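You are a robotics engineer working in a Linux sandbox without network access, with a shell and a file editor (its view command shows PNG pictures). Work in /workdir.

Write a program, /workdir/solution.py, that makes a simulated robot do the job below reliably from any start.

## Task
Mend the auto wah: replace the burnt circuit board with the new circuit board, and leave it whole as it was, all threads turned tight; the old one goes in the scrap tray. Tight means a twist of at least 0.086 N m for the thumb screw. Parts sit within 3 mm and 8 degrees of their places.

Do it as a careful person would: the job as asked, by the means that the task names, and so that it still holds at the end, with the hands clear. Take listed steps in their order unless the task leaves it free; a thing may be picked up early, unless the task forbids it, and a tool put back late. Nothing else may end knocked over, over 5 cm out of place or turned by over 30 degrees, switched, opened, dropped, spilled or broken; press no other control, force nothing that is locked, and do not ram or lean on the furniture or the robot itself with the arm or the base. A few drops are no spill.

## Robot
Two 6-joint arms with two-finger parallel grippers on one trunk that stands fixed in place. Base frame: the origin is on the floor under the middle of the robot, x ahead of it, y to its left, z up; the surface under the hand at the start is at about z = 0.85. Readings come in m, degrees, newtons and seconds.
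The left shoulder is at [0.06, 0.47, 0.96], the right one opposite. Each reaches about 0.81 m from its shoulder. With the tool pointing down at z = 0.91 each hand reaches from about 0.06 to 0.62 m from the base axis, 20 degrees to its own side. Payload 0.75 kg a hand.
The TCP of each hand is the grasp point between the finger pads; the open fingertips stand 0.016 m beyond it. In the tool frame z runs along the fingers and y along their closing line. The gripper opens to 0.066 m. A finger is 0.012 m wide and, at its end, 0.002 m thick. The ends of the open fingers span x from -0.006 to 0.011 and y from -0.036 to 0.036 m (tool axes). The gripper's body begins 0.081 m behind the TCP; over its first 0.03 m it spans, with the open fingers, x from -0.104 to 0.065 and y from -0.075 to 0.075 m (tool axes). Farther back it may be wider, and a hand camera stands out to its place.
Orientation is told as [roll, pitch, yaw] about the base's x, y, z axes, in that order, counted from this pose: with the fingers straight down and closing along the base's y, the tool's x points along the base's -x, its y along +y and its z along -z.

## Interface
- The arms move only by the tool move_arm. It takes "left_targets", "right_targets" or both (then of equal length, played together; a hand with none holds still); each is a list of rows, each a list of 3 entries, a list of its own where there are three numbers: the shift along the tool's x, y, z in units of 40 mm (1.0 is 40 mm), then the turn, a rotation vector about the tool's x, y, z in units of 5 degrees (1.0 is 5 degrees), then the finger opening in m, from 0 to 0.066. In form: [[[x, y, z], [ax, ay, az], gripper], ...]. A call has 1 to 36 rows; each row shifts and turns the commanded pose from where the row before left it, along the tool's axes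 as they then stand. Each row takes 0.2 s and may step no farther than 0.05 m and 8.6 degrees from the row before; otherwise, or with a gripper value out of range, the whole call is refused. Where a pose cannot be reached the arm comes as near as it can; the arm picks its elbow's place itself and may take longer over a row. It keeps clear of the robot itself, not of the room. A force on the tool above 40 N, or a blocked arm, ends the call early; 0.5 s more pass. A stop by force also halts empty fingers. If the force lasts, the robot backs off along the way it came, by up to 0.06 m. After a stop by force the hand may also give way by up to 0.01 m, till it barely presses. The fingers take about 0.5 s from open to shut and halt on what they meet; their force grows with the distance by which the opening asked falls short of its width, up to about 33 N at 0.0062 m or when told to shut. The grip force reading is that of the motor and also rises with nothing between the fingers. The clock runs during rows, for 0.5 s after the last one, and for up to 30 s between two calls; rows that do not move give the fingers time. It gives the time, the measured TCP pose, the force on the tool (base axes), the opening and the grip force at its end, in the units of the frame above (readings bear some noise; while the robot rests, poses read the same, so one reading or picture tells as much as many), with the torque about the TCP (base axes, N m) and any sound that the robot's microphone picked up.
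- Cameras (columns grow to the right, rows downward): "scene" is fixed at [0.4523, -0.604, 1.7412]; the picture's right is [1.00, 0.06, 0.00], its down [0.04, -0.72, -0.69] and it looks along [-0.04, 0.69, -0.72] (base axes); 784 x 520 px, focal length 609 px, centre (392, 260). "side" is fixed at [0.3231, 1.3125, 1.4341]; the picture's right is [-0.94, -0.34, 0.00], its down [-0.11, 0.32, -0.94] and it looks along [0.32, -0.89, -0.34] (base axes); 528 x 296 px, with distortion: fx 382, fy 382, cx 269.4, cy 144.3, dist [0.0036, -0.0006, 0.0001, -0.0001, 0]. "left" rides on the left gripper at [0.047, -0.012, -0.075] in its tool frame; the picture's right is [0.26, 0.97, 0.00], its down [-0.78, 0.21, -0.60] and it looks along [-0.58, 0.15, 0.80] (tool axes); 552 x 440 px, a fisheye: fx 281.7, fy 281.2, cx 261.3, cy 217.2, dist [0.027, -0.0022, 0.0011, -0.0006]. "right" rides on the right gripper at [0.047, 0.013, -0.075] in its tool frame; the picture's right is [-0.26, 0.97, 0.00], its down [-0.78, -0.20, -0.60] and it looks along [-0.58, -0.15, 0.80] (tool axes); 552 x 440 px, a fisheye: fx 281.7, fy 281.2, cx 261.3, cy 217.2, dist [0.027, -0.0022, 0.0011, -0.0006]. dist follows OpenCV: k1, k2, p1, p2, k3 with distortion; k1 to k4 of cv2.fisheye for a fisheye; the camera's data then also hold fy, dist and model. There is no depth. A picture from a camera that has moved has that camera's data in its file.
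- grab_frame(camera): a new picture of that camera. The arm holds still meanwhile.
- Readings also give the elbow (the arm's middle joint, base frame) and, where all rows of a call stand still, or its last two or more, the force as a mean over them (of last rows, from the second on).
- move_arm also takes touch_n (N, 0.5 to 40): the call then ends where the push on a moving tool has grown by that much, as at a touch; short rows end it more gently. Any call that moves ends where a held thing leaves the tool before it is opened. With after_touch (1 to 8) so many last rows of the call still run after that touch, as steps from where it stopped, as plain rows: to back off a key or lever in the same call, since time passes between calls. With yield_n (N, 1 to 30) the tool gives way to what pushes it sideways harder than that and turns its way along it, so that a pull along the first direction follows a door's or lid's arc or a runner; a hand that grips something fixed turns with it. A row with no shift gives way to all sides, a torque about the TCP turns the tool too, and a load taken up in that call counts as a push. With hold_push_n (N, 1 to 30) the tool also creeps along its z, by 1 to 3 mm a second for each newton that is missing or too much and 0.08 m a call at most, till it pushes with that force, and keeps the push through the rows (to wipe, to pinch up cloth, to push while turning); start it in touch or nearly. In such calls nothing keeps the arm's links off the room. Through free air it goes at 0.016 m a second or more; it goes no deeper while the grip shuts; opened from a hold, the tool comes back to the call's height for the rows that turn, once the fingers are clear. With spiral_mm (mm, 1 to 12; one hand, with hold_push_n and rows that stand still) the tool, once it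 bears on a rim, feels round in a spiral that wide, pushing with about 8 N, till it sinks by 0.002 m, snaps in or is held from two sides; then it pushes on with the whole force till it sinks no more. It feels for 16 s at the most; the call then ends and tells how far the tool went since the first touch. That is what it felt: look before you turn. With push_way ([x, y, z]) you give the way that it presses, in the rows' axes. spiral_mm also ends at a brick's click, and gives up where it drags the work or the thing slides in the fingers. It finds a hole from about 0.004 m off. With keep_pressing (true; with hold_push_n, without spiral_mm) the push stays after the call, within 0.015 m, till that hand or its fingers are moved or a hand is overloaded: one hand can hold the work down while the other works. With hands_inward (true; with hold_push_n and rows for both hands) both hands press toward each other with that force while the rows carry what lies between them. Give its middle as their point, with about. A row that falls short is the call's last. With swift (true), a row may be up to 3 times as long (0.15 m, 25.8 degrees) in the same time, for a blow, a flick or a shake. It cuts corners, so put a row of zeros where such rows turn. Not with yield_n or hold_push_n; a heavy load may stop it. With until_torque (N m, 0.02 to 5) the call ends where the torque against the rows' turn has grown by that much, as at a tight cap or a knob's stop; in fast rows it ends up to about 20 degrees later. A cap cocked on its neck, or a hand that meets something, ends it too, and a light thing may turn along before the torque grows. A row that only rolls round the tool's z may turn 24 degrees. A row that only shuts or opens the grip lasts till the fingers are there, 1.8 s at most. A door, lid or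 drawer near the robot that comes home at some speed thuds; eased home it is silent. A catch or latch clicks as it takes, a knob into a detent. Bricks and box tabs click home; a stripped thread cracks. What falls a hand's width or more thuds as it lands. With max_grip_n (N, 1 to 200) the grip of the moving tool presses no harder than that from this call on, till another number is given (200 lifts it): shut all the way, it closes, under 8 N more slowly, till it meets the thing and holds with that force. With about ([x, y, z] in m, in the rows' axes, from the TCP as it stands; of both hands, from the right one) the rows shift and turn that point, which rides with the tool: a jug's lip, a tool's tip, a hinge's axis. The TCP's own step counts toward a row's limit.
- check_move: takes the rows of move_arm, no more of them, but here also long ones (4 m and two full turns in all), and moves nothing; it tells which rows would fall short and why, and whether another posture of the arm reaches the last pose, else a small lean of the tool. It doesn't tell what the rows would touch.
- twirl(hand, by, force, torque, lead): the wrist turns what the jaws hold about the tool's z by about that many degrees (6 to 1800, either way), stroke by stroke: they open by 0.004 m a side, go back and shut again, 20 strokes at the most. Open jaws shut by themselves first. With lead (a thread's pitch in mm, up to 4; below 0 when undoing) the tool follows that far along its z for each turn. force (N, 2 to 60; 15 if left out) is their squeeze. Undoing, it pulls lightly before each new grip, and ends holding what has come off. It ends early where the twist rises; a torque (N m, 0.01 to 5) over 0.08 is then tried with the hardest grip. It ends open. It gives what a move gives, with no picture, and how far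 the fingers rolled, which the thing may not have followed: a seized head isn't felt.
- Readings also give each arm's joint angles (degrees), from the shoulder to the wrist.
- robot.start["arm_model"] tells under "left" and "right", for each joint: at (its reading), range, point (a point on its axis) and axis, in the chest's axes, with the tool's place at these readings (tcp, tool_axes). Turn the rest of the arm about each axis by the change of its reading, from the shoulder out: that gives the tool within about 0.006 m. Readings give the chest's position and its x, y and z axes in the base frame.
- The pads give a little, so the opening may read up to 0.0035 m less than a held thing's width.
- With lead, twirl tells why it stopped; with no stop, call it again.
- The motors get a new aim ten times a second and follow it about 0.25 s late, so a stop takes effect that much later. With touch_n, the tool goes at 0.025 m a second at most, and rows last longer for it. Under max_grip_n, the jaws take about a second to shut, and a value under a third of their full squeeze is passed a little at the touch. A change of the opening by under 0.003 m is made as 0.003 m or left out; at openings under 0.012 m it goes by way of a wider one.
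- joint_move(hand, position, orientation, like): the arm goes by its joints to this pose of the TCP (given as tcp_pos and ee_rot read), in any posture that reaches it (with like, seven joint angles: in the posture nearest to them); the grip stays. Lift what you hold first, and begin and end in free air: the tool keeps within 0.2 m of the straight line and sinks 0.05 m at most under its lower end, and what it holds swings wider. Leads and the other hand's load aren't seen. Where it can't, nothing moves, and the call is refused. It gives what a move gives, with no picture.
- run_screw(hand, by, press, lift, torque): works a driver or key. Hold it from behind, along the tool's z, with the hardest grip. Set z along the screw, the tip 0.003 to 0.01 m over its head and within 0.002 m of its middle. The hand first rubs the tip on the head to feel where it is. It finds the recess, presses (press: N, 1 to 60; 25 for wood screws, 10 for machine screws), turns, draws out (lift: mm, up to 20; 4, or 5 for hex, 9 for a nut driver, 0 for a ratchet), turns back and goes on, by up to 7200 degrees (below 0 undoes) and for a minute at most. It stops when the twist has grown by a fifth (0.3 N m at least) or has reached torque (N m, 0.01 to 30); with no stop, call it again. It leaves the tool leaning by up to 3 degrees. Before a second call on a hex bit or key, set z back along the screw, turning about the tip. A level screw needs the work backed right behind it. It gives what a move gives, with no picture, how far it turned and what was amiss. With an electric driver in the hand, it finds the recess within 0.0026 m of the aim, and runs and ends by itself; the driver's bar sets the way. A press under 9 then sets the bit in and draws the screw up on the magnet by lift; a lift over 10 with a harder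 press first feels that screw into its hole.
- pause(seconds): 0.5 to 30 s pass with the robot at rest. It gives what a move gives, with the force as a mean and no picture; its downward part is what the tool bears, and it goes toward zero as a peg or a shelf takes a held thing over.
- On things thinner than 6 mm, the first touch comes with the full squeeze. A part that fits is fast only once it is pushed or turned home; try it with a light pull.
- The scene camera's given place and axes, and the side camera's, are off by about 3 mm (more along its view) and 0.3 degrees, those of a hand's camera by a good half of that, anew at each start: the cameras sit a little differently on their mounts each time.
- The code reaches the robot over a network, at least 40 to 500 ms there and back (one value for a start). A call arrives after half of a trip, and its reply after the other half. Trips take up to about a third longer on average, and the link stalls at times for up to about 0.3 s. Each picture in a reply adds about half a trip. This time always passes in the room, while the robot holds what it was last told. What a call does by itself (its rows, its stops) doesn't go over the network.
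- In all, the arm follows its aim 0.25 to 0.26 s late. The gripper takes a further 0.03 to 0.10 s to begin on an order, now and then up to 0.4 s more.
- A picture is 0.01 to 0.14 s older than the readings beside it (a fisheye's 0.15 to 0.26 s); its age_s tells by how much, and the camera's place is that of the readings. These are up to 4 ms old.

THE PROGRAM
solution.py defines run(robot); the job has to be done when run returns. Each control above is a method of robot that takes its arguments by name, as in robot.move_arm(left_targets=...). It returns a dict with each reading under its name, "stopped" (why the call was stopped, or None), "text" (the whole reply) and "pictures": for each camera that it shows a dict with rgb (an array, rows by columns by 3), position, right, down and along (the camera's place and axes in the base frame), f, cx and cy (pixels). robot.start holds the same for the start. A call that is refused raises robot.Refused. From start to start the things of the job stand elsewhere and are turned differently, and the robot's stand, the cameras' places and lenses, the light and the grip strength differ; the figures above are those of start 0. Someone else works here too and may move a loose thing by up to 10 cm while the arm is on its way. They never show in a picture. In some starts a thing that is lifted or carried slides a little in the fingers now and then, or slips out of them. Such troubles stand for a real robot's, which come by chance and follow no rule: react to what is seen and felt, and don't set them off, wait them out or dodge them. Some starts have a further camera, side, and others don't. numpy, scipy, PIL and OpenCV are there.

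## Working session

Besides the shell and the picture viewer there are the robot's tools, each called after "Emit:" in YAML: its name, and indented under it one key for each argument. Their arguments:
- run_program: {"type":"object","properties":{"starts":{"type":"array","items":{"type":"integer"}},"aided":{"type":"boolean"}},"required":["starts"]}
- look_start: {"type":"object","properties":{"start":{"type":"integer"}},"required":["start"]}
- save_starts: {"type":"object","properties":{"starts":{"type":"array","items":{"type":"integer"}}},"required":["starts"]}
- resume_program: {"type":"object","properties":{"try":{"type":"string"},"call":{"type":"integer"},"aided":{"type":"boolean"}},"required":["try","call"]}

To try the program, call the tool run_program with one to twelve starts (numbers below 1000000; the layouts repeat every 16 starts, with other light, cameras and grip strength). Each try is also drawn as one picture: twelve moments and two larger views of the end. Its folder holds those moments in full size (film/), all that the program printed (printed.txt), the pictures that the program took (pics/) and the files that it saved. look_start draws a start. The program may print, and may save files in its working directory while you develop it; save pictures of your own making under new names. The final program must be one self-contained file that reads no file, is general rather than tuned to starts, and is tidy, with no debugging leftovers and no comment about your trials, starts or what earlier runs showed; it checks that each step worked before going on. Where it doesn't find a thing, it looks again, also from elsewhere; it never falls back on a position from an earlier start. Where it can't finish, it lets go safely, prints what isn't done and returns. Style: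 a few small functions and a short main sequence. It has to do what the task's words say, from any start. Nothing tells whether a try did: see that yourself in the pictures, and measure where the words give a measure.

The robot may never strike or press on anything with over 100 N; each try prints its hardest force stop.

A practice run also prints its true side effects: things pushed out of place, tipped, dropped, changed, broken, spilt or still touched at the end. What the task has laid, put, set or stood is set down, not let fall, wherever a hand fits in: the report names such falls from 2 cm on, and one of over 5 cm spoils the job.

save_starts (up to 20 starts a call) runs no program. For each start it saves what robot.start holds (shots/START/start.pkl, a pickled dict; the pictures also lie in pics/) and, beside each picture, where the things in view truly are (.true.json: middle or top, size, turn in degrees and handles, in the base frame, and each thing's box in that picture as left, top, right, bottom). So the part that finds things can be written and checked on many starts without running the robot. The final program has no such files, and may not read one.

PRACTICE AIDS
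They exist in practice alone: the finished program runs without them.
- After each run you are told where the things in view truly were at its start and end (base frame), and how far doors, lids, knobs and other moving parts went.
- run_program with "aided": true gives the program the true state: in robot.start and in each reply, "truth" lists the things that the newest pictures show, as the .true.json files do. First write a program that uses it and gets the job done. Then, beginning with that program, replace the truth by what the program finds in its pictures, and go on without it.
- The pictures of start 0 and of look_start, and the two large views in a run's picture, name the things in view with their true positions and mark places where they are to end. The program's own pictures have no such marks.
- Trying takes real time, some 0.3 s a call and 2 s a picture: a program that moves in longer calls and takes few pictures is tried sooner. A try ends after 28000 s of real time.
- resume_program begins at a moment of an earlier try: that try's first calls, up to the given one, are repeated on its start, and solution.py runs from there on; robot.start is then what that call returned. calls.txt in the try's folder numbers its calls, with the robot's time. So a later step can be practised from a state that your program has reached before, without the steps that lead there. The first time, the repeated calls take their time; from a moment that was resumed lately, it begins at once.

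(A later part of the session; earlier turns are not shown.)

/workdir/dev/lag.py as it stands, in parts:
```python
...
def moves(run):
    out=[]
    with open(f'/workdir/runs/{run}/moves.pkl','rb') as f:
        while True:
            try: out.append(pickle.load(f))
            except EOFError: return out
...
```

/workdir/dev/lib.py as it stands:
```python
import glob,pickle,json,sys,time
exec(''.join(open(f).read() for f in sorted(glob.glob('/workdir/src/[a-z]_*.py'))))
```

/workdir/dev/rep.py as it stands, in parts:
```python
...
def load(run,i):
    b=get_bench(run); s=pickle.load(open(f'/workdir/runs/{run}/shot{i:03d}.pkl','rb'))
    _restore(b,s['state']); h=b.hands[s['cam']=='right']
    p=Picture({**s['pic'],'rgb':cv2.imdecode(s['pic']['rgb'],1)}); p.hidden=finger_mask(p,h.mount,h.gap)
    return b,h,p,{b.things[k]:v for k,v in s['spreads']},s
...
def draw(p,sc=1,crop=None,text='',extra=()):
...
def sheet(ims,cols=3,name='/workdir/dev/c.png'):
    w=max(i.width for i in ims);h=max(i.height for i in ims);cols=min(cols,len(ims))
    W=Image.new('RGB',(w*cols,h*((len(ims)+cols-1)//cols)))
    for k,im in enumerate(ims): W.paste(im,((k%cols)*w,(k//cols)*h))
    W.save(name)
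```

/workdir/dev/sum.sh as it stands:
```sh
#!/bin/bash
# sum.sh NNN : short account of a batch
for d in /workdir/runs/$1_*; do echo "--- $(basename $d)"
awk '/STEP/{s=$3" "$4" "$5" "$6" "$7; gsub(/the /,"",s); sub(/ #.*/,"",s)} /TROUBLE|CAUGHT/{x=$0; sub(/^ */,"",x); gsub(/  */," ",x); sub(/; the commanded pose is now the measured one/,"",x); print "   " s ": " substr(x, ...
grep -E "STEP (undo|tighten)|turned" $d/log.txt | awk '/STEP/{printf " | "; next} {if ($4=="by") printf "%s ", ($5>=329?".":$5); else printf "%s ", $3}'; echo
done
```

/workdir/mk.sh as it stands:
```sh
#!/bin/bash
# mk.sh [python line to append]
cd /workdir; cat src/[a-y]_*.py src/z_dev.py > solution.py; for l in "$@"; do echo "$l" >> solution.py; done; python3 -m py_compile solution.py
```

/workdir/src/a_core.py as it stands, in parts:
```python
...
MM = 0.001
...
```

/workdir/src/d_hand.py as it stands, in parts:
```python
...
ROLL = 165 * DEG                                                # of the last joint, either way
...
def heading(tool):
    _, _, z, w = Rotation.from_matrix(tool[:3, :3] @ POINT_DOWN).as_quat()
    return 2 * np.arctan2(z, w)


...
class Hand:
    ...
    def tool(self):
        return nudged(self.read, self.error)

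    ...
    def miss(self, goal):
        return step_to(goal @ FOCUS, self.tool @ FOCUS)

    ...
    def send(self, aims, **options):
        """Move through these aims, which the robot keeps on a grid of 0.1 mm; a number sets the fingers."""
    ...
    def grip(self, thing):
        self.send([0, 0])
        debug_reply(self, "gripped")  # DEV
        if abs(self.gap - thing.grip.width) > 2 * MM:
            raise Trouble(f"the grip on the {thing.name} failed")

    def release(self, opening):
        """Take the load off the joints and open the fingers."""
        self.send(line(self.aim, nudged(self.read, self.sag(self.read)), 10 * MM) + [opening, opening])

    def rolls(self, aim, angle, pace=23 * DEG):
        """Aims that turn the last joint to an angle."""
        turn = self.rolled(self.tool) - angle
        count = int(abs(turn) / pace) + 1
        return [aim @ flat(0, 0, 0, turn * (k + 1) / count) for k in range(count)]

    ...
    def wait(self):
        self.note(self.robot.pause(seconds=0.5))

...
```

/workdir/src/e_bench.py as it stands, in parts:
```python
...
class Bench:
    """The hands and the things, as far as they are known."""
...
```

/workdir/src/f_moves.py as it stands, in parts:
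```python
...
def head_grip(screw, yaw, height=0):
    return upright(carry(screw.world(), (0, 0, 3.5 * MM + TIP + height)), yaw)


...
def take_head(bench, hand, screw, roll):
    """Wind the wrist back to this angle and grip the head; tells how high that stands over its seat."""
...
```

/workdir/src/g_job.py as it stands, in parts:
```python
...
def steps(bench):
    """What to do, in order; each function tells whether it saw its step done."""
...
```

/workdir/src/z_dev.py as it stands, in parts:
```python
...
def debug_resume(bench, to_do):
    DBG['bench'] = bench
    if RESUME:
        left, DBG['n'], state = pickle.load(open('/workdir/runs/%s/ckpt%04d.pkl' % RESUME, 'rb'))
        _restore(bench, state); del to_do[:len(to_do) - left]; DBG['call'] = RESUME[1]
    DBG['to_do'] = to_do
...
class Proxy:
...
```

```bash
cd /workdir; bash dev/sum.sh 037 | grep -v "^ |"; python3 dev/margins.py 037 2>&1 | grep -E "^(037|after|match|load)" | cut -c1-200
```

```text
--- 037_start100
   put burnt board in: CAUGHT burnt board [0. 0.] [ 0.9 -0.1 10.7 -0.6 0.3 0.2]
   put burnt board in: CAUGHT burnt board [0. 0.] [ 0.9 1.2 12.9 0.8 -0.8 -0.2]
--- 037_start101
   fit new board: CAUGHT new board [0. 0.] [ 0.6 0.2 7.3 0.5 -0.5 0. ]
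--- 037_start102
   fit new board: !!! TROUBLE the right hand was stopped: stopped in row 7 (right hand): the held thing left the tool #521 t=631
--- 037_start103
--- 037_start104
--- 037_start105
--- 037_start106
   put first screw in: !!! TROUBLE the thumb screw was not where it had been #109 t=168
   put first screw in: !!! TROUBLE the fingers don't get down to the thumb screw #208 t=256
   put first screw in: !!! TROUBLE the fingers don't get down to the thumb screw #238 t=283
   put first screw in: !!! TROUBLE the fingers don't get down to the thumb screw #267 t=308
   put first screw in: !!! TROUBLE the thumb screw has shifted #280 t=321
   put first screw in: !!! TROUBLE the fingers don't get down to the thumb screw #308 t=344
   put first screw in: !!! TROUBLE the fingers don't get down to the thumb screw #335 t=368
--- 037_start109
   put battery back: CAUGHT battery [0. 0.] [-0.3 0.9 5.3 -0.1 -3.8 0.4]
--- 037_start96
--- 037_start97
--- 037_start98
   put burnt board in: !!! TROUBLE the left hand was stopped: stopped in row 1 (left hand): the held thing left the tool #1035 t=1567
--- 037_start99
037_start102 {'fit the new board': ['r:case', 'r:case']}
037_start106 {'put the first screw in the rack': ['l:rack', 'l:rack', 'l:rack', 'l:rack', 'l:rack', 'l:rack', 'l:rack', 'l:rack']}
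037_start98 {'put the burnt board in the scrap tray': ['l:None', 'l:None', 'r:tray']}
after ('thumb screw', 'screw rack') 23 min [ -0.8 -22.5  -8.2   0.    0.    0. ] max [ 2.7 22.2  1.1  0.   0.   0. ] match 0.84
after ('new board', 'case') 11 min [ -0.4  -0.4 -24.1  -0.3  -0.6  -0.1] max [  0.4   0.2 -23.8   0.2   0.3   0.5] match 0.7
after ('battery', 'new board') 11 min [ -0.8 -17.    1.   -2.8  -2.4  -0.7] max [  0.8 -15.5   2.7   0.8   1.    1. ] match 0.89
after ('back plate', 'case') 11 min [-0.2 -0.3 -0.2 -0.3 -0.3 -0. ] max [0.4 0.4 0.4 0.4 0.5 0.4] match 0.93
after ('thumb screw', 'back plate') 22 min [ -0.5 -51.5   6.2   0.    0.    0. ] max [ 0.1 51.3  8.4  0.   0.   0. ] match 0.81
after ('burnt board', 'scrap tray') 11 min [-2.6 -1.3  4.4 -0.6 -0.4  0.1] max [  5.    1.6   5.    0.8   0.8 164.7] match 0.85
match plate 174 [0.88, 0.9, 0.98] [(0.87, '037_start104', '1'), (0.87, '037_start98', '1'), (0.89, '037_start102', '113'), (0.89, '037_start102', '2')]
match screw/undo 241 [0.5, 0.62, 0.84] [(0.47, '037_start109', '23'), (0.47, '037_start109', '29'), (0.5, '037_start103', '24'), (0.5, '037_start109', '28')]
match screw/put 212 [0.03, 0.81, 0.97] [(0.03, '037_start106', '40'), (0.03, '037_start106', '41'), (0.03, '037_start106', '43'), (0.03, '037_start106', '48')]
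match rack 75 [0.0, 0.0, 1.0] [(0.61, '037_start106', '16'), (0.64, '037_start106', '21'), (0.79, '037_start103', '18'), (0.79, '037_start104', '19')]
match battery 92 [0.83, 0.88, 0.96] [(0.82, '037_start105', '79'), (0.83, '037_start105', '77'), (0.85, '037_start101', '78'), (0.87, '037_start109', '76')]
match board 192 [0.63, 0.72, 0.84] [(0.56, '037_start99', '55'), (0.59, '037_start99', '54'), (0.63, '037_start109', '83'), (0.69, '037_start99', '53')]
match case 93 [0.8, 0.81, 0.96] [(0.78, '037_start103', '64'), (0.8, '037_start103', '55'), (0.8, '037_start109', '85'), (0.81, '037_start105', '71')]
match screw/tighten 249 [0.79, 0.84, 0.97] [(0.75, '037_start109', '123'), (0.75, '037_start97', '116'), (0.78, '037_start109', '124'), (0.81, '037_start101', '113')]
match tray 67 [0.0, 0.0, 0.96] [(0.88, '037_start104', '61'), (0.92, '037_start105', '58'), (0.93, '037_start104', '51'), (0.93, '037_start97', '131')]
load screw 186 [(0.53, '037_start103'), (0.53, '037_start109'), (0.6, '037_start109'), (0.64, '037_start101'), (0.64, '037_start103')]
load plate 58 [(0.71, '037_start102'), (0.75, '037_start104'), (0.76, '037_start100'), (0.76, '037_start101'), (0.77, '037_start101')]
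load battery 58 [(0.72, '037_start103'), (0.75, '037_start100'), (0.75, '037_start104'), (0.75, '037_start96'), (0.77, '037_start103')]
load board 117 [(0.61, '037_start101'), (0.62, '037_start101'), (0.63, '037_start101'), (0.63, '037_start101'), (0.63, '037_start103')]
```

```bash
cd /workdir; sed -n '1,/TROUBLE the fingers/p' runs/037_start106/log.txt | grep -v "^   miss" | cut -c1-250
```

```text
   mount left [ 0.05   -0.01   -0.0748] 0.9558823529411765
   mount right [ 0.0481  0.0126 -0.0759] 0.9705882352941176
   search pedal [(0.97, [0.413, 0.017, 0.908], -180), (0.97, [0.413, 0.017, 0.908], 0), (0.29, [0.426, -0.039, 0.908], 112), (0.44, [0.439, -0.053, 0.908], 1)]
   search new board [(0.91, [0.334, -0.185, 0.85], 72), (0.25, [0.322, -0.171, 0.85], 168), (0.3, [0.287, -0.169, 0.85], -111), (0.26, [0.322, -0.201, 0.85], 28)]
   search scrap tray [(0.95, [0.512, -0.137, 0.85], 9), (0.95, [0.512, -0.137, 0.85], -171), (0.53, [0.518, -0.176, 0.85], 8), (0.53, [0.518, -0.176, 0.85], -172)]
   LOOK 1 #7 left [ 0.2 -0.1  3.3 -2.2  1.6 -1.6] plate 0.95 [0.0, 0.0, 0.0] [0.0, 0.0, 0.0] | case 0.00 [410.9, 18.5, 908.0] [0.0, 0.0, 0.0]
   LOOK 2 #11 right [ 1.  -0.4  0.9 -0.1  0.2 -1.1] plate 0.96 [0.0, 0.0, 0.0] [0.0, 0.0, 0.0] | case 0.00 [410.9, 18.5, 908.0] [0.0, 0.0, 0.0]
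=== STEP undo the first screw #11 t=21
   LOOK 3 #15 left [-0.3 -0.8  3.  -2.1  1.9 -1.2] screw 1.00 [-0.0, 51.0, 2.5] [0.0, 0.0, 0.0] | plate 0.94 [0.0, 0.0, 0.0] [0.0, 0.0, 0.0]
   LOOK 4 #19 left [-0.7 -1.   2.8 -2.1  1.9 -1. ] screw 0.97 [-0.0, 51.0, 2.5] [0.0, 0.0, 0.0] | plate 0.98 [0.0, 0.0, 0.0] [0.0, 0.0, 0.0]
   LOOK 5 #23 left [-0.6 -0.8  3.2 -2.1  2.1 -0.9] screw 0.84 [-0.0, 51.0, 2.8] [0.0, 0.0, 0.0] | plate 0.97 [0.0, 0.0, 0.0] [0.0, 0.0, 0.0]
   glide 1.5,-1.5,-6.4/0.0 1.0,-1.1,-6.3/2.4 0.1,-0.0,-6.2/4.8 0.2,-0.1,-3.1/4.7 -0.0,0.1,-3.1/7.7 -1.1,1.3,-3.0/10.6 -0.8,1.0,0.3/10.3 rot [0.7 0.1 0. ]
#30 gripped left t=48.8 tool [0.412  0.069  0.9298] [-2.5, 1.1, 146.0] F [3.7, -4.6, 2.9] T [0.1, 0.31, -0.02] gap 0.0146 33.1 
#31 turned -0.2 left t=52.4 tool [0.4108 0.0691 0.9304] [-2.9, -0.3, 114.7] F [0.1, -0.7, 2.2] T [0.23, 0.08, 0.02] gap 0.0146 32.8 
   LOOK 6 #35 left [-0.3 -1.1  3.  -2.1  2.1 -0.8] screw 0.91 [-0.0, 51.0, 3.4] [0.0, 0.0, 0.0] | plate 0.96 [0.0, 0.0, 0.0] [0.0, 0.0, 0.0]
   glide -0.5,2.1,-8.3/0.0 -0.3,1.7,-5.1/-0.2 0.4,1.0,-1.4/-0.9 0.6,0.6,-0.5/-0.4 rot [0.6 0.3 0.2]
#39 gripped left t=62.8 tool [0.411  0.0695 0.9313] [-2.7, 1.2, 145.4] F [8.7, -10.2, 2.0] T [0.29, 0.12, 0.02] gap 0.0143 32.8 
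#40 turned 0.4 left t=66.5 tool [0.4108 0.0697 0.9319] [-2.9, -0.3, 114.6] F [8.9, -9.2, 3.0] T [0.01, -0.01, -0.03] gap 0.0143 33.4 
   LOOK 7 #44 left [-0.1 -1.4  3.2 -2.   2.2 -0.8] screw 0.97 [0.0, 50.9, 4.0] [0.0, 0.0, 0.0] | plate 0.95 [0.0, 0.0, 0.0] [0.0, 0.0, 0.0]
   glide -0.9,1.2,-12.6/0.0 0.2,0.1,-7.7/-1.9 0.1,-0.3,-4.7/-1.9 0.6,-0.5,-1.2/-2.4 0.2,0.1,-0.7/-2.1 rot [0.6 0.3 0.1]
#49 gripped left t=77.6 tool [0.4108 0.0696 0.9316] [-2.7, 1.3, 145.2] F [8.5, -11.1, 4.8] T [0.28, 0.25, 0.08] gap 0.0143 33.4 
#50 turned 1.0 left t=81.2 tool [0.4104 0.0697 0.9325] [-3.2, -0.2, 114.6] F [-5.2, 6.7, 1.0] T [-0.05, -0.29, -0.05] gap 0.0143 32.7 
   LOOK 8 #54 left [-0.  -1.4  3.  -1.9  2.2 -0.9] screw 0.97 [0.0, 50.9, 4.7] [0.0, 0.0, 0.0] | plate 0.98 [0.0, 0.0, 0.0] [0.0, 0.0, 0.0]
   glide -1.2,1.2,-12.9/0.0 -0.3,0.2,-7.3/-2.6 0.1,-0.0,-3.7/-3.2 -0.0,0.1,-2.6/-1.3 -0.5,0.5,-2.5/1.2 0.4,0.2,2.2/-1.0 rot [0.6 0.7 0.2]
#60 gripped left t=93.1 tool [0.4103 0.0698 0.9294] [-3.0, 1.6, 145.1] F [9.5, -10.8, 4.1] T [0.13, 0.38, 0.02] gap 0.0146 33.0 
#61 turned 1.7 left t=96.9 tool [0.4104 0.0699 0.9297] [-3.4, 0.1, 114.6] F [3.7, -3.2, 1.2] T [-0.12, -0.2, -0.03] gap 0.0146 33.2 
   LOOK 9 #65 left [ 0.1 -1.3  3.1 -2.   2.3 -0.8] screw 0.84 [0.0, 50.9, 5.3] [0.0, 0.0, 0.0] | plate 0.95 [0.0, 0.0, 0.0] [0.0, 0.0, 0.0]
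   glide -0.5,0.2,-8.1/0.0 -0.3,0.5,-5.5/0.4 0.5,-0.1,-0.7/-1.4 rot [0.6 0.9 0.1]
#68 gripped left t=106.5 tool [0.4105 0.0699 0.9335] [-3.0, 1.9, 145.1] F [8.2, -9.0, 3.4] T [0.2, 0.24, 0.04] gap 0.0143 33.4 
#69 turned 2.3 left t=110.1 tool [0.4105 0.07   0.934 ] [-3.5, 0.4, 114.2] F [4.9, -6.5, 2.8] T [0.15, -0.14, -0.01] gap 0.0146 32.5 
   LOOK 10 #73 left [ 0.1 -1.3  3.  -1.9  2.3 -0.8] screw 0.84 [0.0, 50.9, 6.1] [0.0, 0.0, 0.0] | plate 0.98 [0.0, 0.0, 0.0] [0.0, 0.0, 0.0]
   glide 0.1,0.1,-8.0/0.0 0.3,-0.1,-5.6/0.6 -0.2,0.8,-5.8/3.7 0.1,0.4,-2.5/3.4 0.1,0.1,0.2/3.2 rot [1.  1.2 0.1]
#78 gripped left t=121.4 tool [0.4107 0.07   0.9335] [-2.8, 2.3, 144.9] F [0.6, -0.7, 0.5] T [-0.1, 0.06, 0.03] gap 0.0146 32.9 
#79 turned 3.1 left t=125.0 tool [0.4108 0.07   0.9337] [-3.6, 0.7, 114.3] F [3.3, -4.6, 1.9] T [0.1, -0.2, -0.02] gap 0.0146 32.9 
   LOOK 11 #84 left [-0.1 -1.2  3.2 -1.9  2.3 -0.9] screw 0.84 [0.0, 50.9, 6.7] [0.0, 0.0, 0.0] | plate 0.97 [0.0, 0.0, 0.0] [0.0, 0.0, 0.0]
   glide -0.4,1.5,-11.7/0.0 -0.5,1.5,-11.0/2.3 0.3,0.5,-5.7/0.0 0.5,0.2,-2.5/-0.2 0.3,0.3,-1.5/1.2 -0.1,0.8,-1.3/2.5 0.4,0.2,2.4/0.1 rot [-0.1  0.1  0.2]
#91 gripped left t=138.7 tool [0.4109 0.0696 0.9316] [-3.0, 0.8, 144.9] F [3.3, -4.9, 4.3] T [0.28, 0.13, 0.03] gap 0.0146 32.7 
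#92 turned 3.7 left t=142.3 tool [0.4109 0.0698 0.932 ] [-3.1, -0.4, 114.6] F [0.1, 1.1, 2.3] T [-0.09, -0.13, -0.01] gap 0.0146 33.6 
   LOOK 12 #96 left [-0.  -1.1  3.2 -1.9  2.2 -0.8] screw 0.72 [0.1, 50.9, 6.8] [0.0, 0.0, 0.0] | plate 0.95 [0.0, 0.0, 0.0] [0.0, 0.0, 0.0]
   glide 0.3,-0.0,-5.6/0.0 0.0,-0.2,-4.4/1.8 1.1,-1.2,1.0/-0.6 rot [-0.1  0.2  0.2]
#99 gripped left t=151.9 tool [0.4097 0.0707 0.9331] [-3.0, 0.9, 145.0] F [7.2, -8.5, 0.7] T [0.14, 0.13, 0.05] gap 0.0146 33.2 
#100 turned 3.8 left t=155.5 tool [0.4113 0.0709 0.9384] [-3.1, -0.3, 115.0] F [-0.3, 0.0, 0.6] T [0.28, 0.13, 0.01] gap 0.0146 32.9 
=== STEP put the first screw in the rack #101 t=157
   PLAN thumb screw left yaw 0 lean 0 to screw rack [ 0.     0.022 -0.001] 0 cost 0.02
   LOOK 13 #106 left [-0.3  1.1 -0.3 -1.1  2.  -2.3] screw 0.09 [0.1, 50.9, 6.8] [0.0, 0.0, 0.0] | plate 0.73 [0.0, 0.0, 0.0] [0.0, 0.0, 0.0]
   SHOT 14 #109 left
   search thumb screw [(0.31, [0.342, 0.074, 0.85], 7), (0.31, [0.342, 0.074, 0.85], 98), (0.44, [0.342, 0.074, 0.85], -135), (0.44, [0.342, 0.074, 0.85], -45), (0.48, [0.433, 0.077, 0.863], -120), (0.42, [0.433, 0.077, 0.863], -68), (0.42, [0.433, 0
!!! TROUBLE the thumb screw was not where it had been #109 t=168
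   TRUE new circuit board [0.33, -0.184, 0.859] -18.0 0 [0.85, 0.868]
   TRUE blue battery [0.411, 0.003, 0.894] -90.0 0 [0.886, 0.903]
   TRUE back plate [0.411, 0.018, 0.919] -89.0 7 [0.905, 0.934]
   TRUE thumb screw [0.41, 0.07, 0.918] 31.0 8 [0.906, 0.931]
   TRUE thumb screw [0.411, -0.031, 0.91] -75.0 0 [0.899, 0.921]
   TRUE burnt circuit board [0.411, 0.02, 0.893] -90.0 0 [0.884, 0.902]
   TRUE wah pedal case [0.411, 0.02, 0.883] -90.0 0 [0.858, 0.908]
   TRUE scrap tray [0.51, -0.139, 0.864] 98.0 0 [0.85, 0.878]
   PLAN thumb screw left yaw 0 lean 0 to screw rack [ 0.     0.022 -0.001] 0 cost 0.02
   LOOK 15 #113 left [-1.9  1.6  1.5 -0.2  2.3 -2.3] rack 0.82 [-77.3, 5.0, -41.5] [0.0, 0.0, -0.6] | plate 0.61 [0.0, 0.0, 0.0] [0.0, 0.0, 0.0]
   LOOK 16 #117 left [-1.8  4.   0.6  0.   2.5 -2.1] rack 0.61 [-78.3, 6.6, -41.5] [0.0, 0.0, -1.4] | plate 0.58 [0.0, 0.0, 0.0] [0.0, 0.0, 0.0]
   LOOK 17 #122 left [-1.7  3.9 -0.9  0.1  2.5 -2.1] screw 0.94 [410.7, 77.2, 910.1] [0.0, 0.0, 0.0]
   LOOK 18 #126 left [-1.8  4.9 -2.   0.1  2.5 -2.1] screw 0.88 [410.7, 77.2, 910.1] [0.0, 0.0, 0.0]
   glide -0.1,-1.9,-10.6/0.0 -0.6,-1.4,-9.7/1.7 -0.7,-1.2,-8.0/2.8 -1.2,-0.5,-6.7/4.4 -0.4,-1.6,-1.8/2.5 0.1,-0.6,-1.5/3.7 0.1,-0.5,-1.5/4.9 0.5,0.2,-1.4/6.1 0.0,0.8,-1.4/7.4 -0.1,0.9,0.6/6.8 rot [0.4 0.6 0. ]
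   LOOK 19 #137 left [-1.8  5.6 -3.3  0.2  2.5 -2.1] screw 0.88 [410.7, 77.2, 910.1] [0.0, 0.0, 0.0]
   glide -0.1,0.2,-10.1/0.0 -0.5,0.5,-8.1/1.0 0.7,-0.6,-2.3/-1.8 0.7,-0.5,-2.2/-0.1 0.5,-0.4,-1.6/1.1 -0.5,0.6,0.0/0.8 rot [0.4 0.7 0.1]
#143 gripped left t=198.1 tool [0.413  0.0765 0.9295] [-0.6, -3.3, 2.1] F [-3.3, 4.2, 1.7] T [0.15, 0.31, -0.01] gap 0.0149 32.8 
   SHOT 20 #148 left
   load screw 1.00 [-2.4, 0.3, -18.9] [0.4, 0.8, 0.1] [1.0]
   load screw 1.00 [-2.3, 0.3, -18.9] [0.4, 0.8, 0.1] [1.0]
   LOOK 21 #153 left [-2.3  2.6  1.1 -0.1  2.8 -1.9] rack 0.64 [-79.1, 5.7, -41.5] [0.0, 0.0, -1.8] | plate 0.67 [0.0, 0.0, 0.0] [0.0, 0.0, 0.0]
   glide 1.0,1.6,-9.8/0.0 0.9,1.7,-10.1/3.3 0.1,2.9,-9.1/5.3 -0.2,1.7,-5.2/4.4 0.2,0.4,-2.2/4.4 -0.2,-0.3,0.2/4.2 rot [ 0.7 -0.6  0.1]
   load screw 1.00 [-2.3, 0.3, -18.9] [0.4, 0.8, 0.1] [1.0]
   LOOK 22 #160 left [-2.8  3.3  3.4 -0.1  2.8 -1.5] rack 1.00 [-78.9, 6.0, -41.5] [0.0, 0.0, -1.7] | plate 0.59 [0.0, 0.0, 0.0] [0.0, 0.0, 0.0]
   glide 0.5,-1.0,-10.8/0.0 -0.2,-0.0,-9.0/0.7 -0.5,0.1,-5.8/0.5 0.0,-0.3,-3.2/0.9 -0.4,-0.0,0.4/0.2 rot [ 0.8 -0.6 -0.2]
   glide! -0.4,-0.0,-5.1/0.0 -0.4,0.1,-2.1/-0.8 -0.6,0.1,-0.5/-0.3 rot [ 0.8 -0.6 -0.2]
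   glide! 0.0,0.0,-20.0/0.0 -0.4,-0.8,-17.1/-0.2 -0.4,-0.9,-15.0/0.2 -0.6,-0.8,-10.7/-1.7 -1.0,-0.5,-9.5/-0.3 -1.1,-0.5,-9.4/2.3 -1.2,-0.4,-9.4/5.0 -1.2,-0.4,-9.5/7.8 rot [ 0.5  0.5 -0.5]
   load screw 0.80 [-2.5, 0.5, -19.1] [0.4, 0.8, 0.1] [0.8, 0.8]
   LOOK 23 #175 left [-2.9  3.7  2.9 -0.1  2.9 -1.1] rack 1.00 [-78.5, 6.3, -41.5] [0.0, 0.0, -1.6] | plate 0.61 [0.0, 0.0, 0.0] [0.0, 0.0, 0.0]
   DOWN at [ 1.2  0.5 -1.1 -1.3  0.1  1. ] True
   LOOK 24 #180 left [-1.5  3.1  1.6  1.4  3.  -1.4] screw 1.00 [2.7, 21.8, -8.2] [0.0, 0.0, 0.0] | rack 0.50 [-78.6, 8.2, -41.5] [0.0, 0.0, -1.9] | plate 0.50 [0.0, 0.0, 0.0] [0.0, 0.0, 0.0]
   TRUE thumb screw [0.335, 0.043, 0.865] 31.0 0 [0.854, 0.876]
   TRUE thumb screw [0.411, -0.031, 0.91] -75.0 0 [0.899, 0.921]
   TRUE wah pedal case [0.411, 0.02, 0.883] -90.0 0 [0.858, 0.908]
   PLAN thumb screw left yaw 0 lean 0 to screw rack [ 0.     0.022 -0.001] 0 cost 0.00
   LOOK 25 #186 left [-0.9 -1.4  1.6  2.5  3.  -1.9] screw 0.91 [2.4, 21.8, -8.2] [0.0, 0.0, 0.0] | rack 0.50 [-78.5, 8.4, -41.5] [0.0, 0.0, -1.4] | plate 0.69 [0.0, 0.0, 0.0] [0.0, 0.0, 0.0]
   LOOK 26 #190 left [-1.2  0.4  0.6  2.4  3.1 -1.7] screw 1.00 [3.0, 20.2, -8.2] [0.0, 0.0, 0.0] | rack 1.00 [-79.6, 6.6, -41.5] [0.0, 0.0, -2.7] | plate 0.16 [0.0, 0.0, 0.0] [0.0, 0.0, 0.0]
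   LOOK 27 #193 left [-3.6  3.5  2.   2.6  2.8 -1. ] screw 1.00 [2.9, 21.0, -8.2] [0.0, 0.0, 0.0] | rack 1.00 [-80.5, 9.3, -41.5] [0.0, 0.0, -2.5] | plate 0.66 [0.0, 0.0, 0.0] [0.0, 0.0, 0.0]
   glide 0.8,0.7,-10.9/0.0 1.0,0.4,-9.9/2.0 -0.4,1.0,-8.0/3.0 -0.6,1.1,-5.6/3.6 -0.5,0.1,-3.0/4.0 -0.4,0.1,-1.8/5.8 -0.0,-0.7,1.0/4.8 rot [ 0.3 -0.1 -0.2]
   LOOK 28 #201 left [-3.7  4.9  1.9  2.8  2.7 -1. ] screw 0.91 [3.1, 20.7, -8.2] [0.0, 0.0, 0.0] | rack 1.00 [-80.9, 10.2, -41.5] [0.0, 0.0, -3.0] | plate 0.74 [0.0, 0.0, 0.0] [0.0, 0.0, 0.0]
   glide 0.3,-1.8,-10.4/0.0 1.0,-0.7,-9.0/1.1 0.3,-0.5,-5.3/-0.0 0.2,-0.3,-5.3/2.7 0.2,-0.1,-5.3/5.5 0.0,0.1,-5.3/8.5 -0.1,0.3,-5.3/11.5 -0.2,0.6,-5.3/14.5 rot [ 0.6  0.2 -0.2]
!!! TROUBLE the fingers don't get down to the thumb screw #208 t=256
```

```bash
cd /workdir; cat > dev/t1.py <<'E'
exec(open('/workdir/dev/rep.py').read())
ims=[]
for i in (12,13,14,17,20,24):
    b,h,p,sp,s=load('037_start106',i)
    ims.append(draw(p,1.2,(60,0,500,330),str(i)))
sheet(ims,3)
E
python3 dev/t1.py; sed -n '98,108p' runs/037_start106/calls.txt | cut -c1-250; sed -n '/^#100 /,/LOOK 13/p' runs/037_start106/log.txt | cut -c1-200
```

```text
98 150.7 s move_arm
99 151.9 s move_arm
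100 155.5 s move_arm
101 156.9 s move_arm
102 158.6 s move_arm
103 159.4 s move_arm
104 163.7 s move_arm
105 164.7 s pause
106 164.8 s grab_frame
107 166.6 s move_arm
108 167.7 s pause
#100 turned 3.8 left t=155.5 tool [0.4113 0.0709 0.9384] [-3.1, -0.3, 115.0] F [-0.3, 0.0, 0.6] T [0.28, 0.13, 0.01] gap 0.0146 32.9 
=== STEP put the first screw in the rack #101 t=157
   PLAN thumb screw left yaw 0 lean 0 to screw rack [ 0.     0.022 -0.001] 0 cost 0.02
   miss [-1.1  1.6 -1.6  0.   0.1 -0.2] bias [ 0.3 -0.9  1.8 -0.1 -0.1 -0. ] 
   miss [ 0.2 -0.5  3.6 -0.1 -0.   0.1] bias [ 0.4 -1.   3.8 -0.1 -0.1  0. ] 
   LOOK 13 #106 left [-0.3  1.1 -0.3 -1.1  2.  -2.3] screw 0.09 [0.1, 50.9, 6.8] [0.0, 0.0, 0.0] | plate 0.73 [0.0, 0.0, 0.0] [0.0, 0.0, 0.0]
```

View /workdir/dev/c.png

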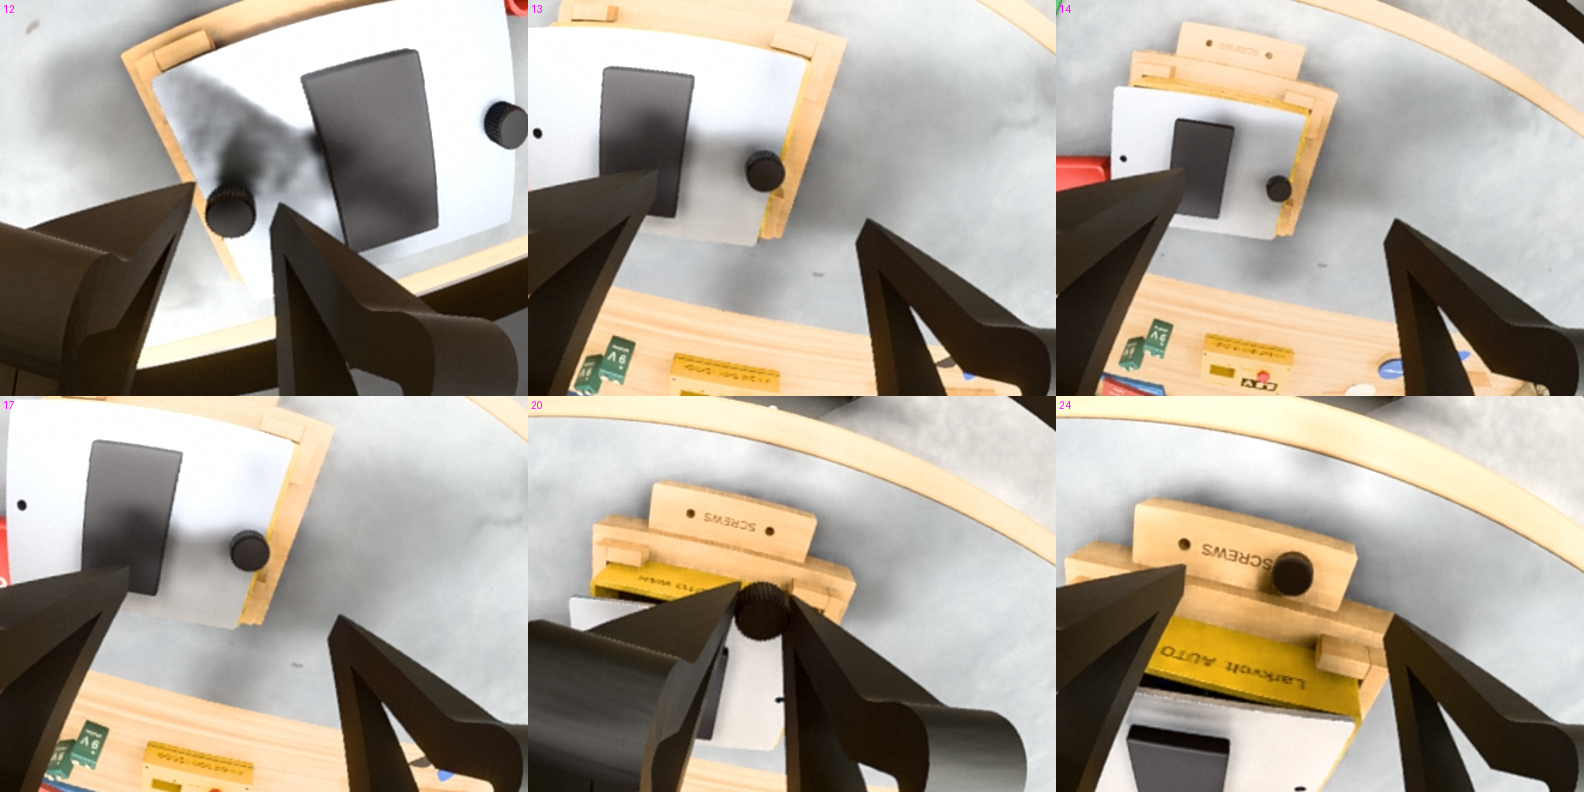

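```bash
cd /workdir; ls runs/037_start106 | grep ckpt | head -3; ls runs/037_start106/film runs/037_start106/pics | head -30; python3 - <<'E'
import pickle,numpy as np
np.set_printoptions(precision=4,suppress=True,linewidth=200)
f=open('/workdir/runs/037_start106/moves.pkl','rb')
while True:
    try: m=pickle.load(f)
    except EOFError: break
    if 92<m['call']<105: print(m['call'],m['before'][:3,3],m['read'][:3,3],m['aim'][:3,3],m['F'])
E
```

```text
ckpt0011.pkl
ckpt0101.pkl
ckpt0110.pkl
runs/037_start106/film:
00_0s.png
01_7s.png
02_41s.png
03_66s.png
04_92s.png
05_117s.png
06_159s.png
07_188s.png
08_233s.png
09_283s.png
10_345s.png
11_377s.png

runs/037_start106/pics:
000_left.json
000_left.png
000_right.json
000_right.png
000_scene.json
000_scene.png
000_side.json
000_side.png
001_scene.json
001_scene.png
002_scene.json
002_scene.png
003_scene.json
003_scene.png
008_left.json
102 [0.4107 0.0711 0.934 ] [0.4118 0.0695 0.9606] [0.4123 0.0685 0.9755] [0.7, -1.0, -3.1]
103 [0.4118 0.0695 0.9606] [0.4116 0.07   0.9672] [0.4126 0.068  0.9804] [-4.1, 4.9, -6.0]
```

```bash
cd /workdir; cat > solution.py <<'E'
def run(robot):
    def show(tag, r):
        t = robot.grab_frame(camera='scene')['truth']
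        print(tag, r['left_tcp_pos'], r['left_ee_rot'], r['left_wrist_force'], r['left_finger_gap'], [(x['name'][:5], x['centre'], x['yaw'], x['tilt']) for x in t if x['name'] in ('back plate', 'thumb screw', 'wah pedal case')], r.get('sound'))
    show('start', robot.start)
    for k in range(5):
        show(k, robot.move_arm(left_targets=[[[0, 0, 0], [0, 0, -4.4], 0]] * 3))
E
```

```text
(no output)
```

Emit:
resume_program:
  try: "037_start106"
  call: 99
  aided: true

```text
start 106: the program ran to its end; ended at 159 s after 11 calls; force stops 0; side effects: wah screw0 is still touched; picture: runs/038_start106/film.png
truly, at the start (base frame, m): new circuit board middle [0.33, -0.184, 0.859], turned -18.0 degrees; back plate middle [0.41, 0.02, 0.912], turned -90.0 degrees; thumb screw middle [0.41, 0.071, 0.91], turned -90.0 degrees; thumb screw middle [0.41, -0.031, 0.91], turned -90.0 degrees; wah scrap top [0.51, -0.139, 0.854], turned 98.0 degrees; wah pedal case middle [0.41, 0.02, 0.883], turned -90.0 degrees; scrap tray middle [0.51, -0.139, 0.864], turned 98.0 degrees; nine-volt battery middle [0.635, -0.115, 0.874], turned -117.0 degrees; test button middle [0.664, 0.112, 0.887], slid to -0.0 (shut 0.0, open 0.004)
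truly, at the end (base frame, m): new circuit board middle [0.33, -0.184, 0.859], turned -18.0 degrees; back plate middle [0.41, 0.02, 0.912], turned -90.0 degrees; thumb screw middle [0.41, 0.071, 0.916], turned 30.0 degrees; thumb screw middle [0.409, -0.031, 0.91], turned -90.0 degrees; wah scrap top [0.51, -0.139, 0.854], turned 98.0 degrees; wah pedal case middle [0.41, 0.02, 0.883], turned -90.0 degrees; scrap tray middle [0.51, -0.139, 0.864], turned 98.0 degrees; test button middle [0.664, 0.112, 0.887], slid to -0.0 (shut 0.0, open 0.004); nine-volt battery middle [0.65, -0.02, 0.874], turned -98.0 degrees; battery tester middle [0.68, 0.09, 0.865], turned -90.0 degrees; nine-volt battery middle [0.635, -0.115, 0.874], turned -117.0 degrees; tip tinner tin lid middle [0.64, 0.28, 0.865], turned -90.0 degrees; nine-volt battery middle [0.695, -0.055, 0.874], turned -56.0 degrees; tip tinner tin middle [0.64, 0.28, 0.857], turned -90.0 degrees; guitar pick middle [0.596, 0.327, 0.851], turned 21.0 degrees; desoldering wick middle [0.719, 0.249, 0.854], turned -75.0 degrees
truly, parts that move: test button slides from 0 (shut) to 4 (open) mm: -0 at the start, -0 to -0 on the way, -0 at the end
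start [0.4097, 0.0717, 0.9298] [-3.0, 0.9, 145.0] [7.3, -8.7, 0.8] 0.0146 [('back ', [0.409, 0.02, 0.912], -90.0, 0), ('thumb', [0.41, 0.071, 0.914], 60.0, 0), ('thumb', [0.409, -0.031, 0.91], -90.0, 0), ('wah p', [0.409, 0.02, 0.883], -90.0, 0)] None
0 [0.409, 0.0705, 0.9303] [-0.3, 3.0, -149.6] [-4.5, 3.9, -0.2] 0.0146 [('back ', [0.409, 0.021, 0.912], -90.0, 0), ('thumb', [0.409, 0.072, 0.914], 126.0, 1), ('thumb', [0.409, -0.03, 0.91], -90.0, 0), ('wah p', [0.409, 0.021, 0.883], -90.0, 0)] None
1 [0.41, 0.07, 0.9317] [2.9, 1.3, -83.7] [-1.2, 1.0, -0.1] 0.0146 [('back ', [0.409, 0.021, 0.912], -90.0, 0), ('thumb', [0.409, 0.072, 0.916], -168.0, 1), ('thumb', [0.409, -0.03, 0.91], -90.0, 0), ('wah p', [0.409, 0.021, 0.883], -90.0, 0)] None
2 [0.4117, 0.0711, 0.9314] [2.4, -2.4, -17.3] [8.3, -9.6, 2.3] 0.0146 [('back ', [0.409, 0.021, 0.912], -90.0, 0), ('thumb', [0.409, 0.072, 0.915], -102.0, 2), ('thumb', [0.409, -0.03, 0.91], -90.0, 0), ('wah p', [0.409, 0.021, 0.883], -90.0, 0)] None
3 [0.4118, 0.0717, 0.9315] [-1.0, -3.1, 48.9] [1.9, -1.6, -0.7] 0.0146 [('back ', [0.409, 0.02, 0.912], -90.0, 0), ('thumb', [0.41, 0.071, 0.915], -35.0, 1), ('thumb', [0.409, -0.031, 0.91], -90.0, 0), ('wah p', [0.409, 0.02, 0.883], -90.0, 0)] None
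4 [0.4108, 0.0719, 0.9316] [-3.0, -0.5, 114.8] [0.6, -0.1, -0.2] 0.0146 [('back ', [0.41, 0.02, 0.912], -90.0, 0), ('thumb', [0.41, 0.071, 0.916], 30.0, 0), ('thumb', [0.409, -0.031, 0.91], -90.0, 0), ('wah p', [0.41, 0.02, 0.883], -90.0, 0)] None
```

```bash
cd /workdir; cat > solution.py <<'E'
def run(robot):
    def show(tag, r):
        t = robot.grab_frame(camera='scene')['truth']
        print(tag, r['left_tcp_pos'], r['left_ee_rot'], r['left_wrist_force'], r['left_finger_gap'], [(x['name'][:5], x['centre'], x['yaw'], x['tilt']) for x in t if x['name'] in ('back plate', 'thumb screw', 'wah pedal case')], r['text'][-200:] if 'sound' in r['text'] else '')
    show('start', robot.start)
    show('open', robot.move_arm(left_targets=[[[0, 0, 0], [0, 0, 0], 0.026]] * 3))
E
```

```text
(no output)
```

Emit:
resume_program:
  try: "037_start106"
  call: 100
  aided: true

```text
start 106: the program ran to its end; ended at 157 s after 3 calls; force stops 0; side effects: none; picture: runs/039_start106/film.png
truly, at the start (base frame, m): new circuit board middle [0.33, -0.184, 0.859], turned -18.0 degrees; back plate middle [0.41, 0.02, 0.912], turned -90.0 degrees; thumb screw middle [0.41, 0.071, 0.91], turned -90.0 degrees; thumb screw middle [0.41, -0.031, 0.91], turned -90.0 degrees; wah scrap top [0.51, -0.139, 0.854], turned 98.0 degrees; wah pedal case middle [0.41, 0.02, 0.883], turned -90.0 degrees; scrap tray middle [0.51, -0.139, 0.864], turned 98.0 degrees; nine-volt battery middle [0.635, -0.115, 0.874], turned -117.0 degrees; test button middle [0.664, 0.112, 0.887], slid to -0.0 (shut 0.0, open 0.004)
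truly, at the end (base frame, m): new circuit board middle [0.33, -0.184, 0.859], turned -18.0 degrees; blue battery middle [0.411, 0.003, 0.894], turned -90.0 degrees; back plate middle [0.411, 0.018, 0.919], turned -89.0 degrees; thumb screw middle [0.41, 0.07, 0.918], turned 31.0 degrees; thumb screw middle [0.411, -0.031, 0.91], turned -75.0 degrees; burnt circuit board middle [0.411, 0.02, 0.893], turned -90.0 degrees; wah scrap top [0.51, -0.139, 0.854], turned 98.0 degrees; wah pedal case middle [0.411, 0.02, 0.883], turned -90.0 degrees; scrap tray middle [0.51, -0.139, 0.864], turned 98.0 degrees; test button middle [0.664, 0.112, 0.887], slid to -0.0 (shut 0.0, open 0.004); nine-volt battery middle [0.65, -0.02, 0.874], turned -98.0 degrees; battery tester middle [0.68, 0.09, 0.865], turned -90.0 degrees; nine-volt battery middle [0.635, -0.115, 0.874], turned -117.0 degrees; tip tinner tin lid middle [0.64, 0.28, 0.865], turned -90.0 degrees; nine-volt battery middle [0.695, -0.055, 0.874], turned -56.0 degrees; tip tinner tin middle [0.64, 0.28, 0.857], turned -90.0 degrees
truly, parts that move: test button slides from 0 (shut) to 4 (open) mm: -0 at the start, -0 to -0 on the way, -0 at the end
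start [0.4113, 0.0718, 0.9351] [-3.1, -0.3, 115.0] [0.3, -0.3, 0.3] 0.0146 [('back ', [0.411, 0.018, 0.919], -89.0, 7), ('thumb', [0.41, 0.07, 0.92], 30.0, 4), ('thumb', [0.411, -0.031, 0.91], -75.0, 0), ('wah p', [0.411, 0.02, 0.883], -90.0, 0)] 
open [0.4111, 0.0712, 0.9354] [-3.3, -0.3, 115.0] [-4.9, 5.1, -1.5] 0.0264 [('back ', [0.411, 0.018, 0.919], -89.0, 7), ('thumb', [0.41, 0.07, 0.918], 31.0, 8), ('thumb', [0.411, -0.031, 0.91], -75.0, 0), ('wah p', [0.411, 0.02, 0.883], -90.0, 0)]
```

```bash
cd /workdir; cat > dev/exp_free.py <<'E'
def run(robot):
    robot = Proxy(robot)
    bench = Bench(robot)
    to_do = steps(bench)
    debug_resume(bench, to_do)
    hand, screw = bench.hands[0], bench.screws[0]
    hand.wait()
    hand.release(screw.grip.opening)
    for k in range(30):
        height = take_head(bench, hand, screw, -ROLL)
        z0 = hand.tool[2, 3]; miss = hand.miss(head_grip(screw, heading(hand.tool))) / U
        hand.send(hand.rolls(hand.aim, ROLL))
        t = robot.grab_frame(camera='scene')['truth']
        print(k, round(height / MM, 1), miss.round(1), 'rise %.1f' % ((hand.tool[2, 3] - z0) / MM), [(x['centre'], x['yaw'], x['tilt']) for x in t if x['name'] in ('back plate', 'thumb screw')])
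        hand.release(screw.grip.opening)
        if any(x['name'] == 'back plate' and x['tilt'] > 1 for x in t): break
E
./mk.sh "RESUME=('037_start106',101)" "$(cat dev/exp_free.py)"
```

```text
(no output)
```

Emit:
resume_program:
  try: "037_start106"
  call: 99
  aided: true

```text
start 106: the program ran to its end; ended at 655 s after 390 calls; force stops 0; side effects: none; picture: runs/040_start106/film.png
truly, at the start (base frame, m): new circuit board middle [0.33, -0.184, 0.859], turned -18.0 degrees; back plate middle [0.41, 0.02, 0.912], turned -90.0 degrees; thumb screw middle [0.41, 0.071, 0.91], turned -90.0 degrees; thumb screw middle [0.41, -0.031, 0.91], turned -90.0 degrees; wah scrap top [0.51, -0.139, 0.854], turned 98.0 degrees; wah pedal case middle [0.41, 0.02, 0.883], turned -90.0 degrees; scrap tray middle [0.51, -0.139, 0.864], turned 98.0 degrees; nine-volt battery middle [0.635, -0.115, 0.874], turned -117.0 degrees; test button middle [0.664, 0.112, 0.887], slid to -0.0 (shut 0.0, open 0.004)
truly, at the end (base frame, m): new circuit board middle [0.33, -0.184, 0.859], turned -18.0 degrees; back plate middle [0.41, 0.02, 0.912], turned -90.0 degrees; thumb screw middle [0.41, 0.071, 0.914], turned -6.0 degrees; thumb screw middle [0.41, -0.031, 0.91], turned -90.0 degrees; wah scrap top [0.51, -0.139, 0.854], turned 98.0 degrees; wah pedal case middle [0.41, 0.02, 0.883], turned -90.0 degrees; scrap tray middle [0.51, -0.139, 0.864], turned 98.0 degrees; test button middle [0.664, 0.112, 0.887], slid to -0.0 (shut 0.0, open 0.004); nine-volt battery middle [0.65, -0.02, 0.874], turned -98.0 degrees; battery tester middle [0.68, 0.09, 0.865], turned -90.0 degrees; nine-volt battery middle [0.635, -0.115, 0.874], turned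 -117.0 degrees; tip tinner tin lid middle [0.64, 0.28, 0.865], turned -90.0 degrees; nine-volt battery middle [0.695, -0.055, 0.874], turned -56.0 degrees; tip tinner tin middle [0.64, 0.28, 0.857], turned -90.0 degrees; guitar pick middle [0.596, 0.327, 0.851], turned 21.0 degrees; desoldering wick middle [0.719, 0.249, 0.854], turned -75.0 degrees
truly, parts that move: test button slides from 0 (shut) to 4 (open) mm: -0 at the start, -0 to -0 on the way, -0 at the end
0.41, 0.021, 0.912], -90.0, 0), ([0.409, 0.072, 0.914], 51.0, 1), ([0.41, -0.03, 0.91], -90.0, 0)]
14 5.0 [ 1.1 -0.7  0.7 -0.1  0.5  0. ] rise 0.0 [([0.409, 0.021, 0.912], -90.0, 0), ([0.41, 0.072, 0.914], 27.0, 1), ([0.409, -0.03, 0.91], -90.0, 0)]
15 5.5 [ 0.6  0.1 -0.   0.1  0.2  0. ] rise 0.0 [([0.409, 0.02, 0.912], -90.0, 0), ([0.409, 0.071, 0.914], -11.0, 0), ([0.409, -0.031, 0.91], -90.0, 0)]
16 5.1 [-0.3 -0.5 -0.1  0.3  0.4 -0. ] rise 1.8 [([0.41, 0.02, 0.912], -90.0, 0), ([0.411, 0.071, 0.916], -42.0, 1), ([0.41, -0.031, 0.91], -90.0, 0)]
17 4.5 [ 0.5  0.3 -0.5  0.6  0.4 -0. ] rise 0.0 [([0.41, 0.02, 0.912], -90.0, 0), ([0.41, 0.071, 0.914], -63.0, 0), ([0.41, -0.031, 0.91], -90.0, 0)]
18 4.2 [-0.3 -0.4 -0.1  0.9  0.7  0. ] rise 0.1 [([0.41, 0.02, 0.912], -90.0, 0), ([0.409, 0.071, 0.914], -81.0, 2), ([0.41, -0.031, 0.91], -90.0, 0)]
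19 4.8 [0.5 0.5 1.  1.  0.5 0. ] rise 1.8 [([0.41, 0.02, 0.912], -90.0, 0), ([0.41, 0.07, 0.916], -101.0, 1), ([0.41, -0.031, 0.91], -90.0, 0)]
20 4.7 [-0.6  0.2 -0.1  1.   0.9 -0. ] rise 0.1 [([0.41, 0.019, 0.912], -90.0, 0), ([0.409, 0.071, 0.914], -124.0, 1), ([0.41, -0.032, 0.91], -90.0, 0)]
21 5.4 [0.  0.2 0.9 0.6 0.3 0. ] rise 1.3 [([0.41, 0.02, 0.912], -90.0, 0), ([0.41, 0.071, 0.915], -155.0, 1), ([0.41, -0.031, 0.91], -90.0, 0)]
22 4.8 [-0.   0.3 -0.5  0.7  0.4  0. ] rise -0.3 [([0.41, 0.02, 0.912], -90.0, 0), ([0.41, 0.072, 0.914], -179.0, 0), ([0.41, -0.031, 0.91], -90.0, 0)]
23 5.1 [ 0.3 -0.9  0.4  0.5  0.5  0. ] rise -0.1 [([0.41, 0.02, 0.912], -90.0, 0), ([0.41, 0.072, 0.914], 153.0, 1), ([0.41, -0.031, 0.91], -90.0, 0)]
24 5.2 [ 0.6 -0.1  1.5  0.8  0.7  0. ] rise 0.7 [([0.41, 0.021, 0.912], -90.0, 0), ([0.41, 0.072, 0.915], 129.0, 1), ([0.41, -0.03, 0.91], -90.0, 0)]
25 4.7 [-0.3  0.2  1.2  0.9  0.8  0. ] rise 0.2 [([0.41, 0.021, 0.912], -90.0, 0), ([0.41, 0.072, 0.914], 105.0, 1), ([0.41, -0.03, 0.91], -90.0, 0)]
26 5.6 [ 1.5 -1.   3.   0.2  0.1 -0. ] rise 0.7 [([0.41, 0.021, 0.912], -90.0, 0), ([0.41, 0.072, 0.915], 72.0, 0), ([0.41, -0.03, 0.91], -90.0, 0)]
27 5.0 [ 0.7 -0.5  0.8  0.7  0.3 -0. ] rise 0.0 [([0.41, 0.021, 0.912], -90.0, 0), ([0.41, 0.072, 0.914], 47.0, 1), ([0.41, -0.03, 0.91], -90.0, 0)]
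28 4.4 [ 1.2 -0.3  2.1  0.9  0.4  0. ] rise -0.1 [([0.41, 0.021, 0.912], -90.0, 0), ([0.41, 0.071, 0.914], 22.0, 1), ([0.41, -0.03, 0.91], -90.0, 0)]
29 5.3 [-0.2  0.2 -0.2  1.2  0.8 -0. ] rise -0.1 [([0.41, 0.02, 0.912], -90.0, 0), ([0.411, 0.071, 0.914], -12.0, 1), ([0.41, -0.031, 0.91], -90.0, 0)]
```

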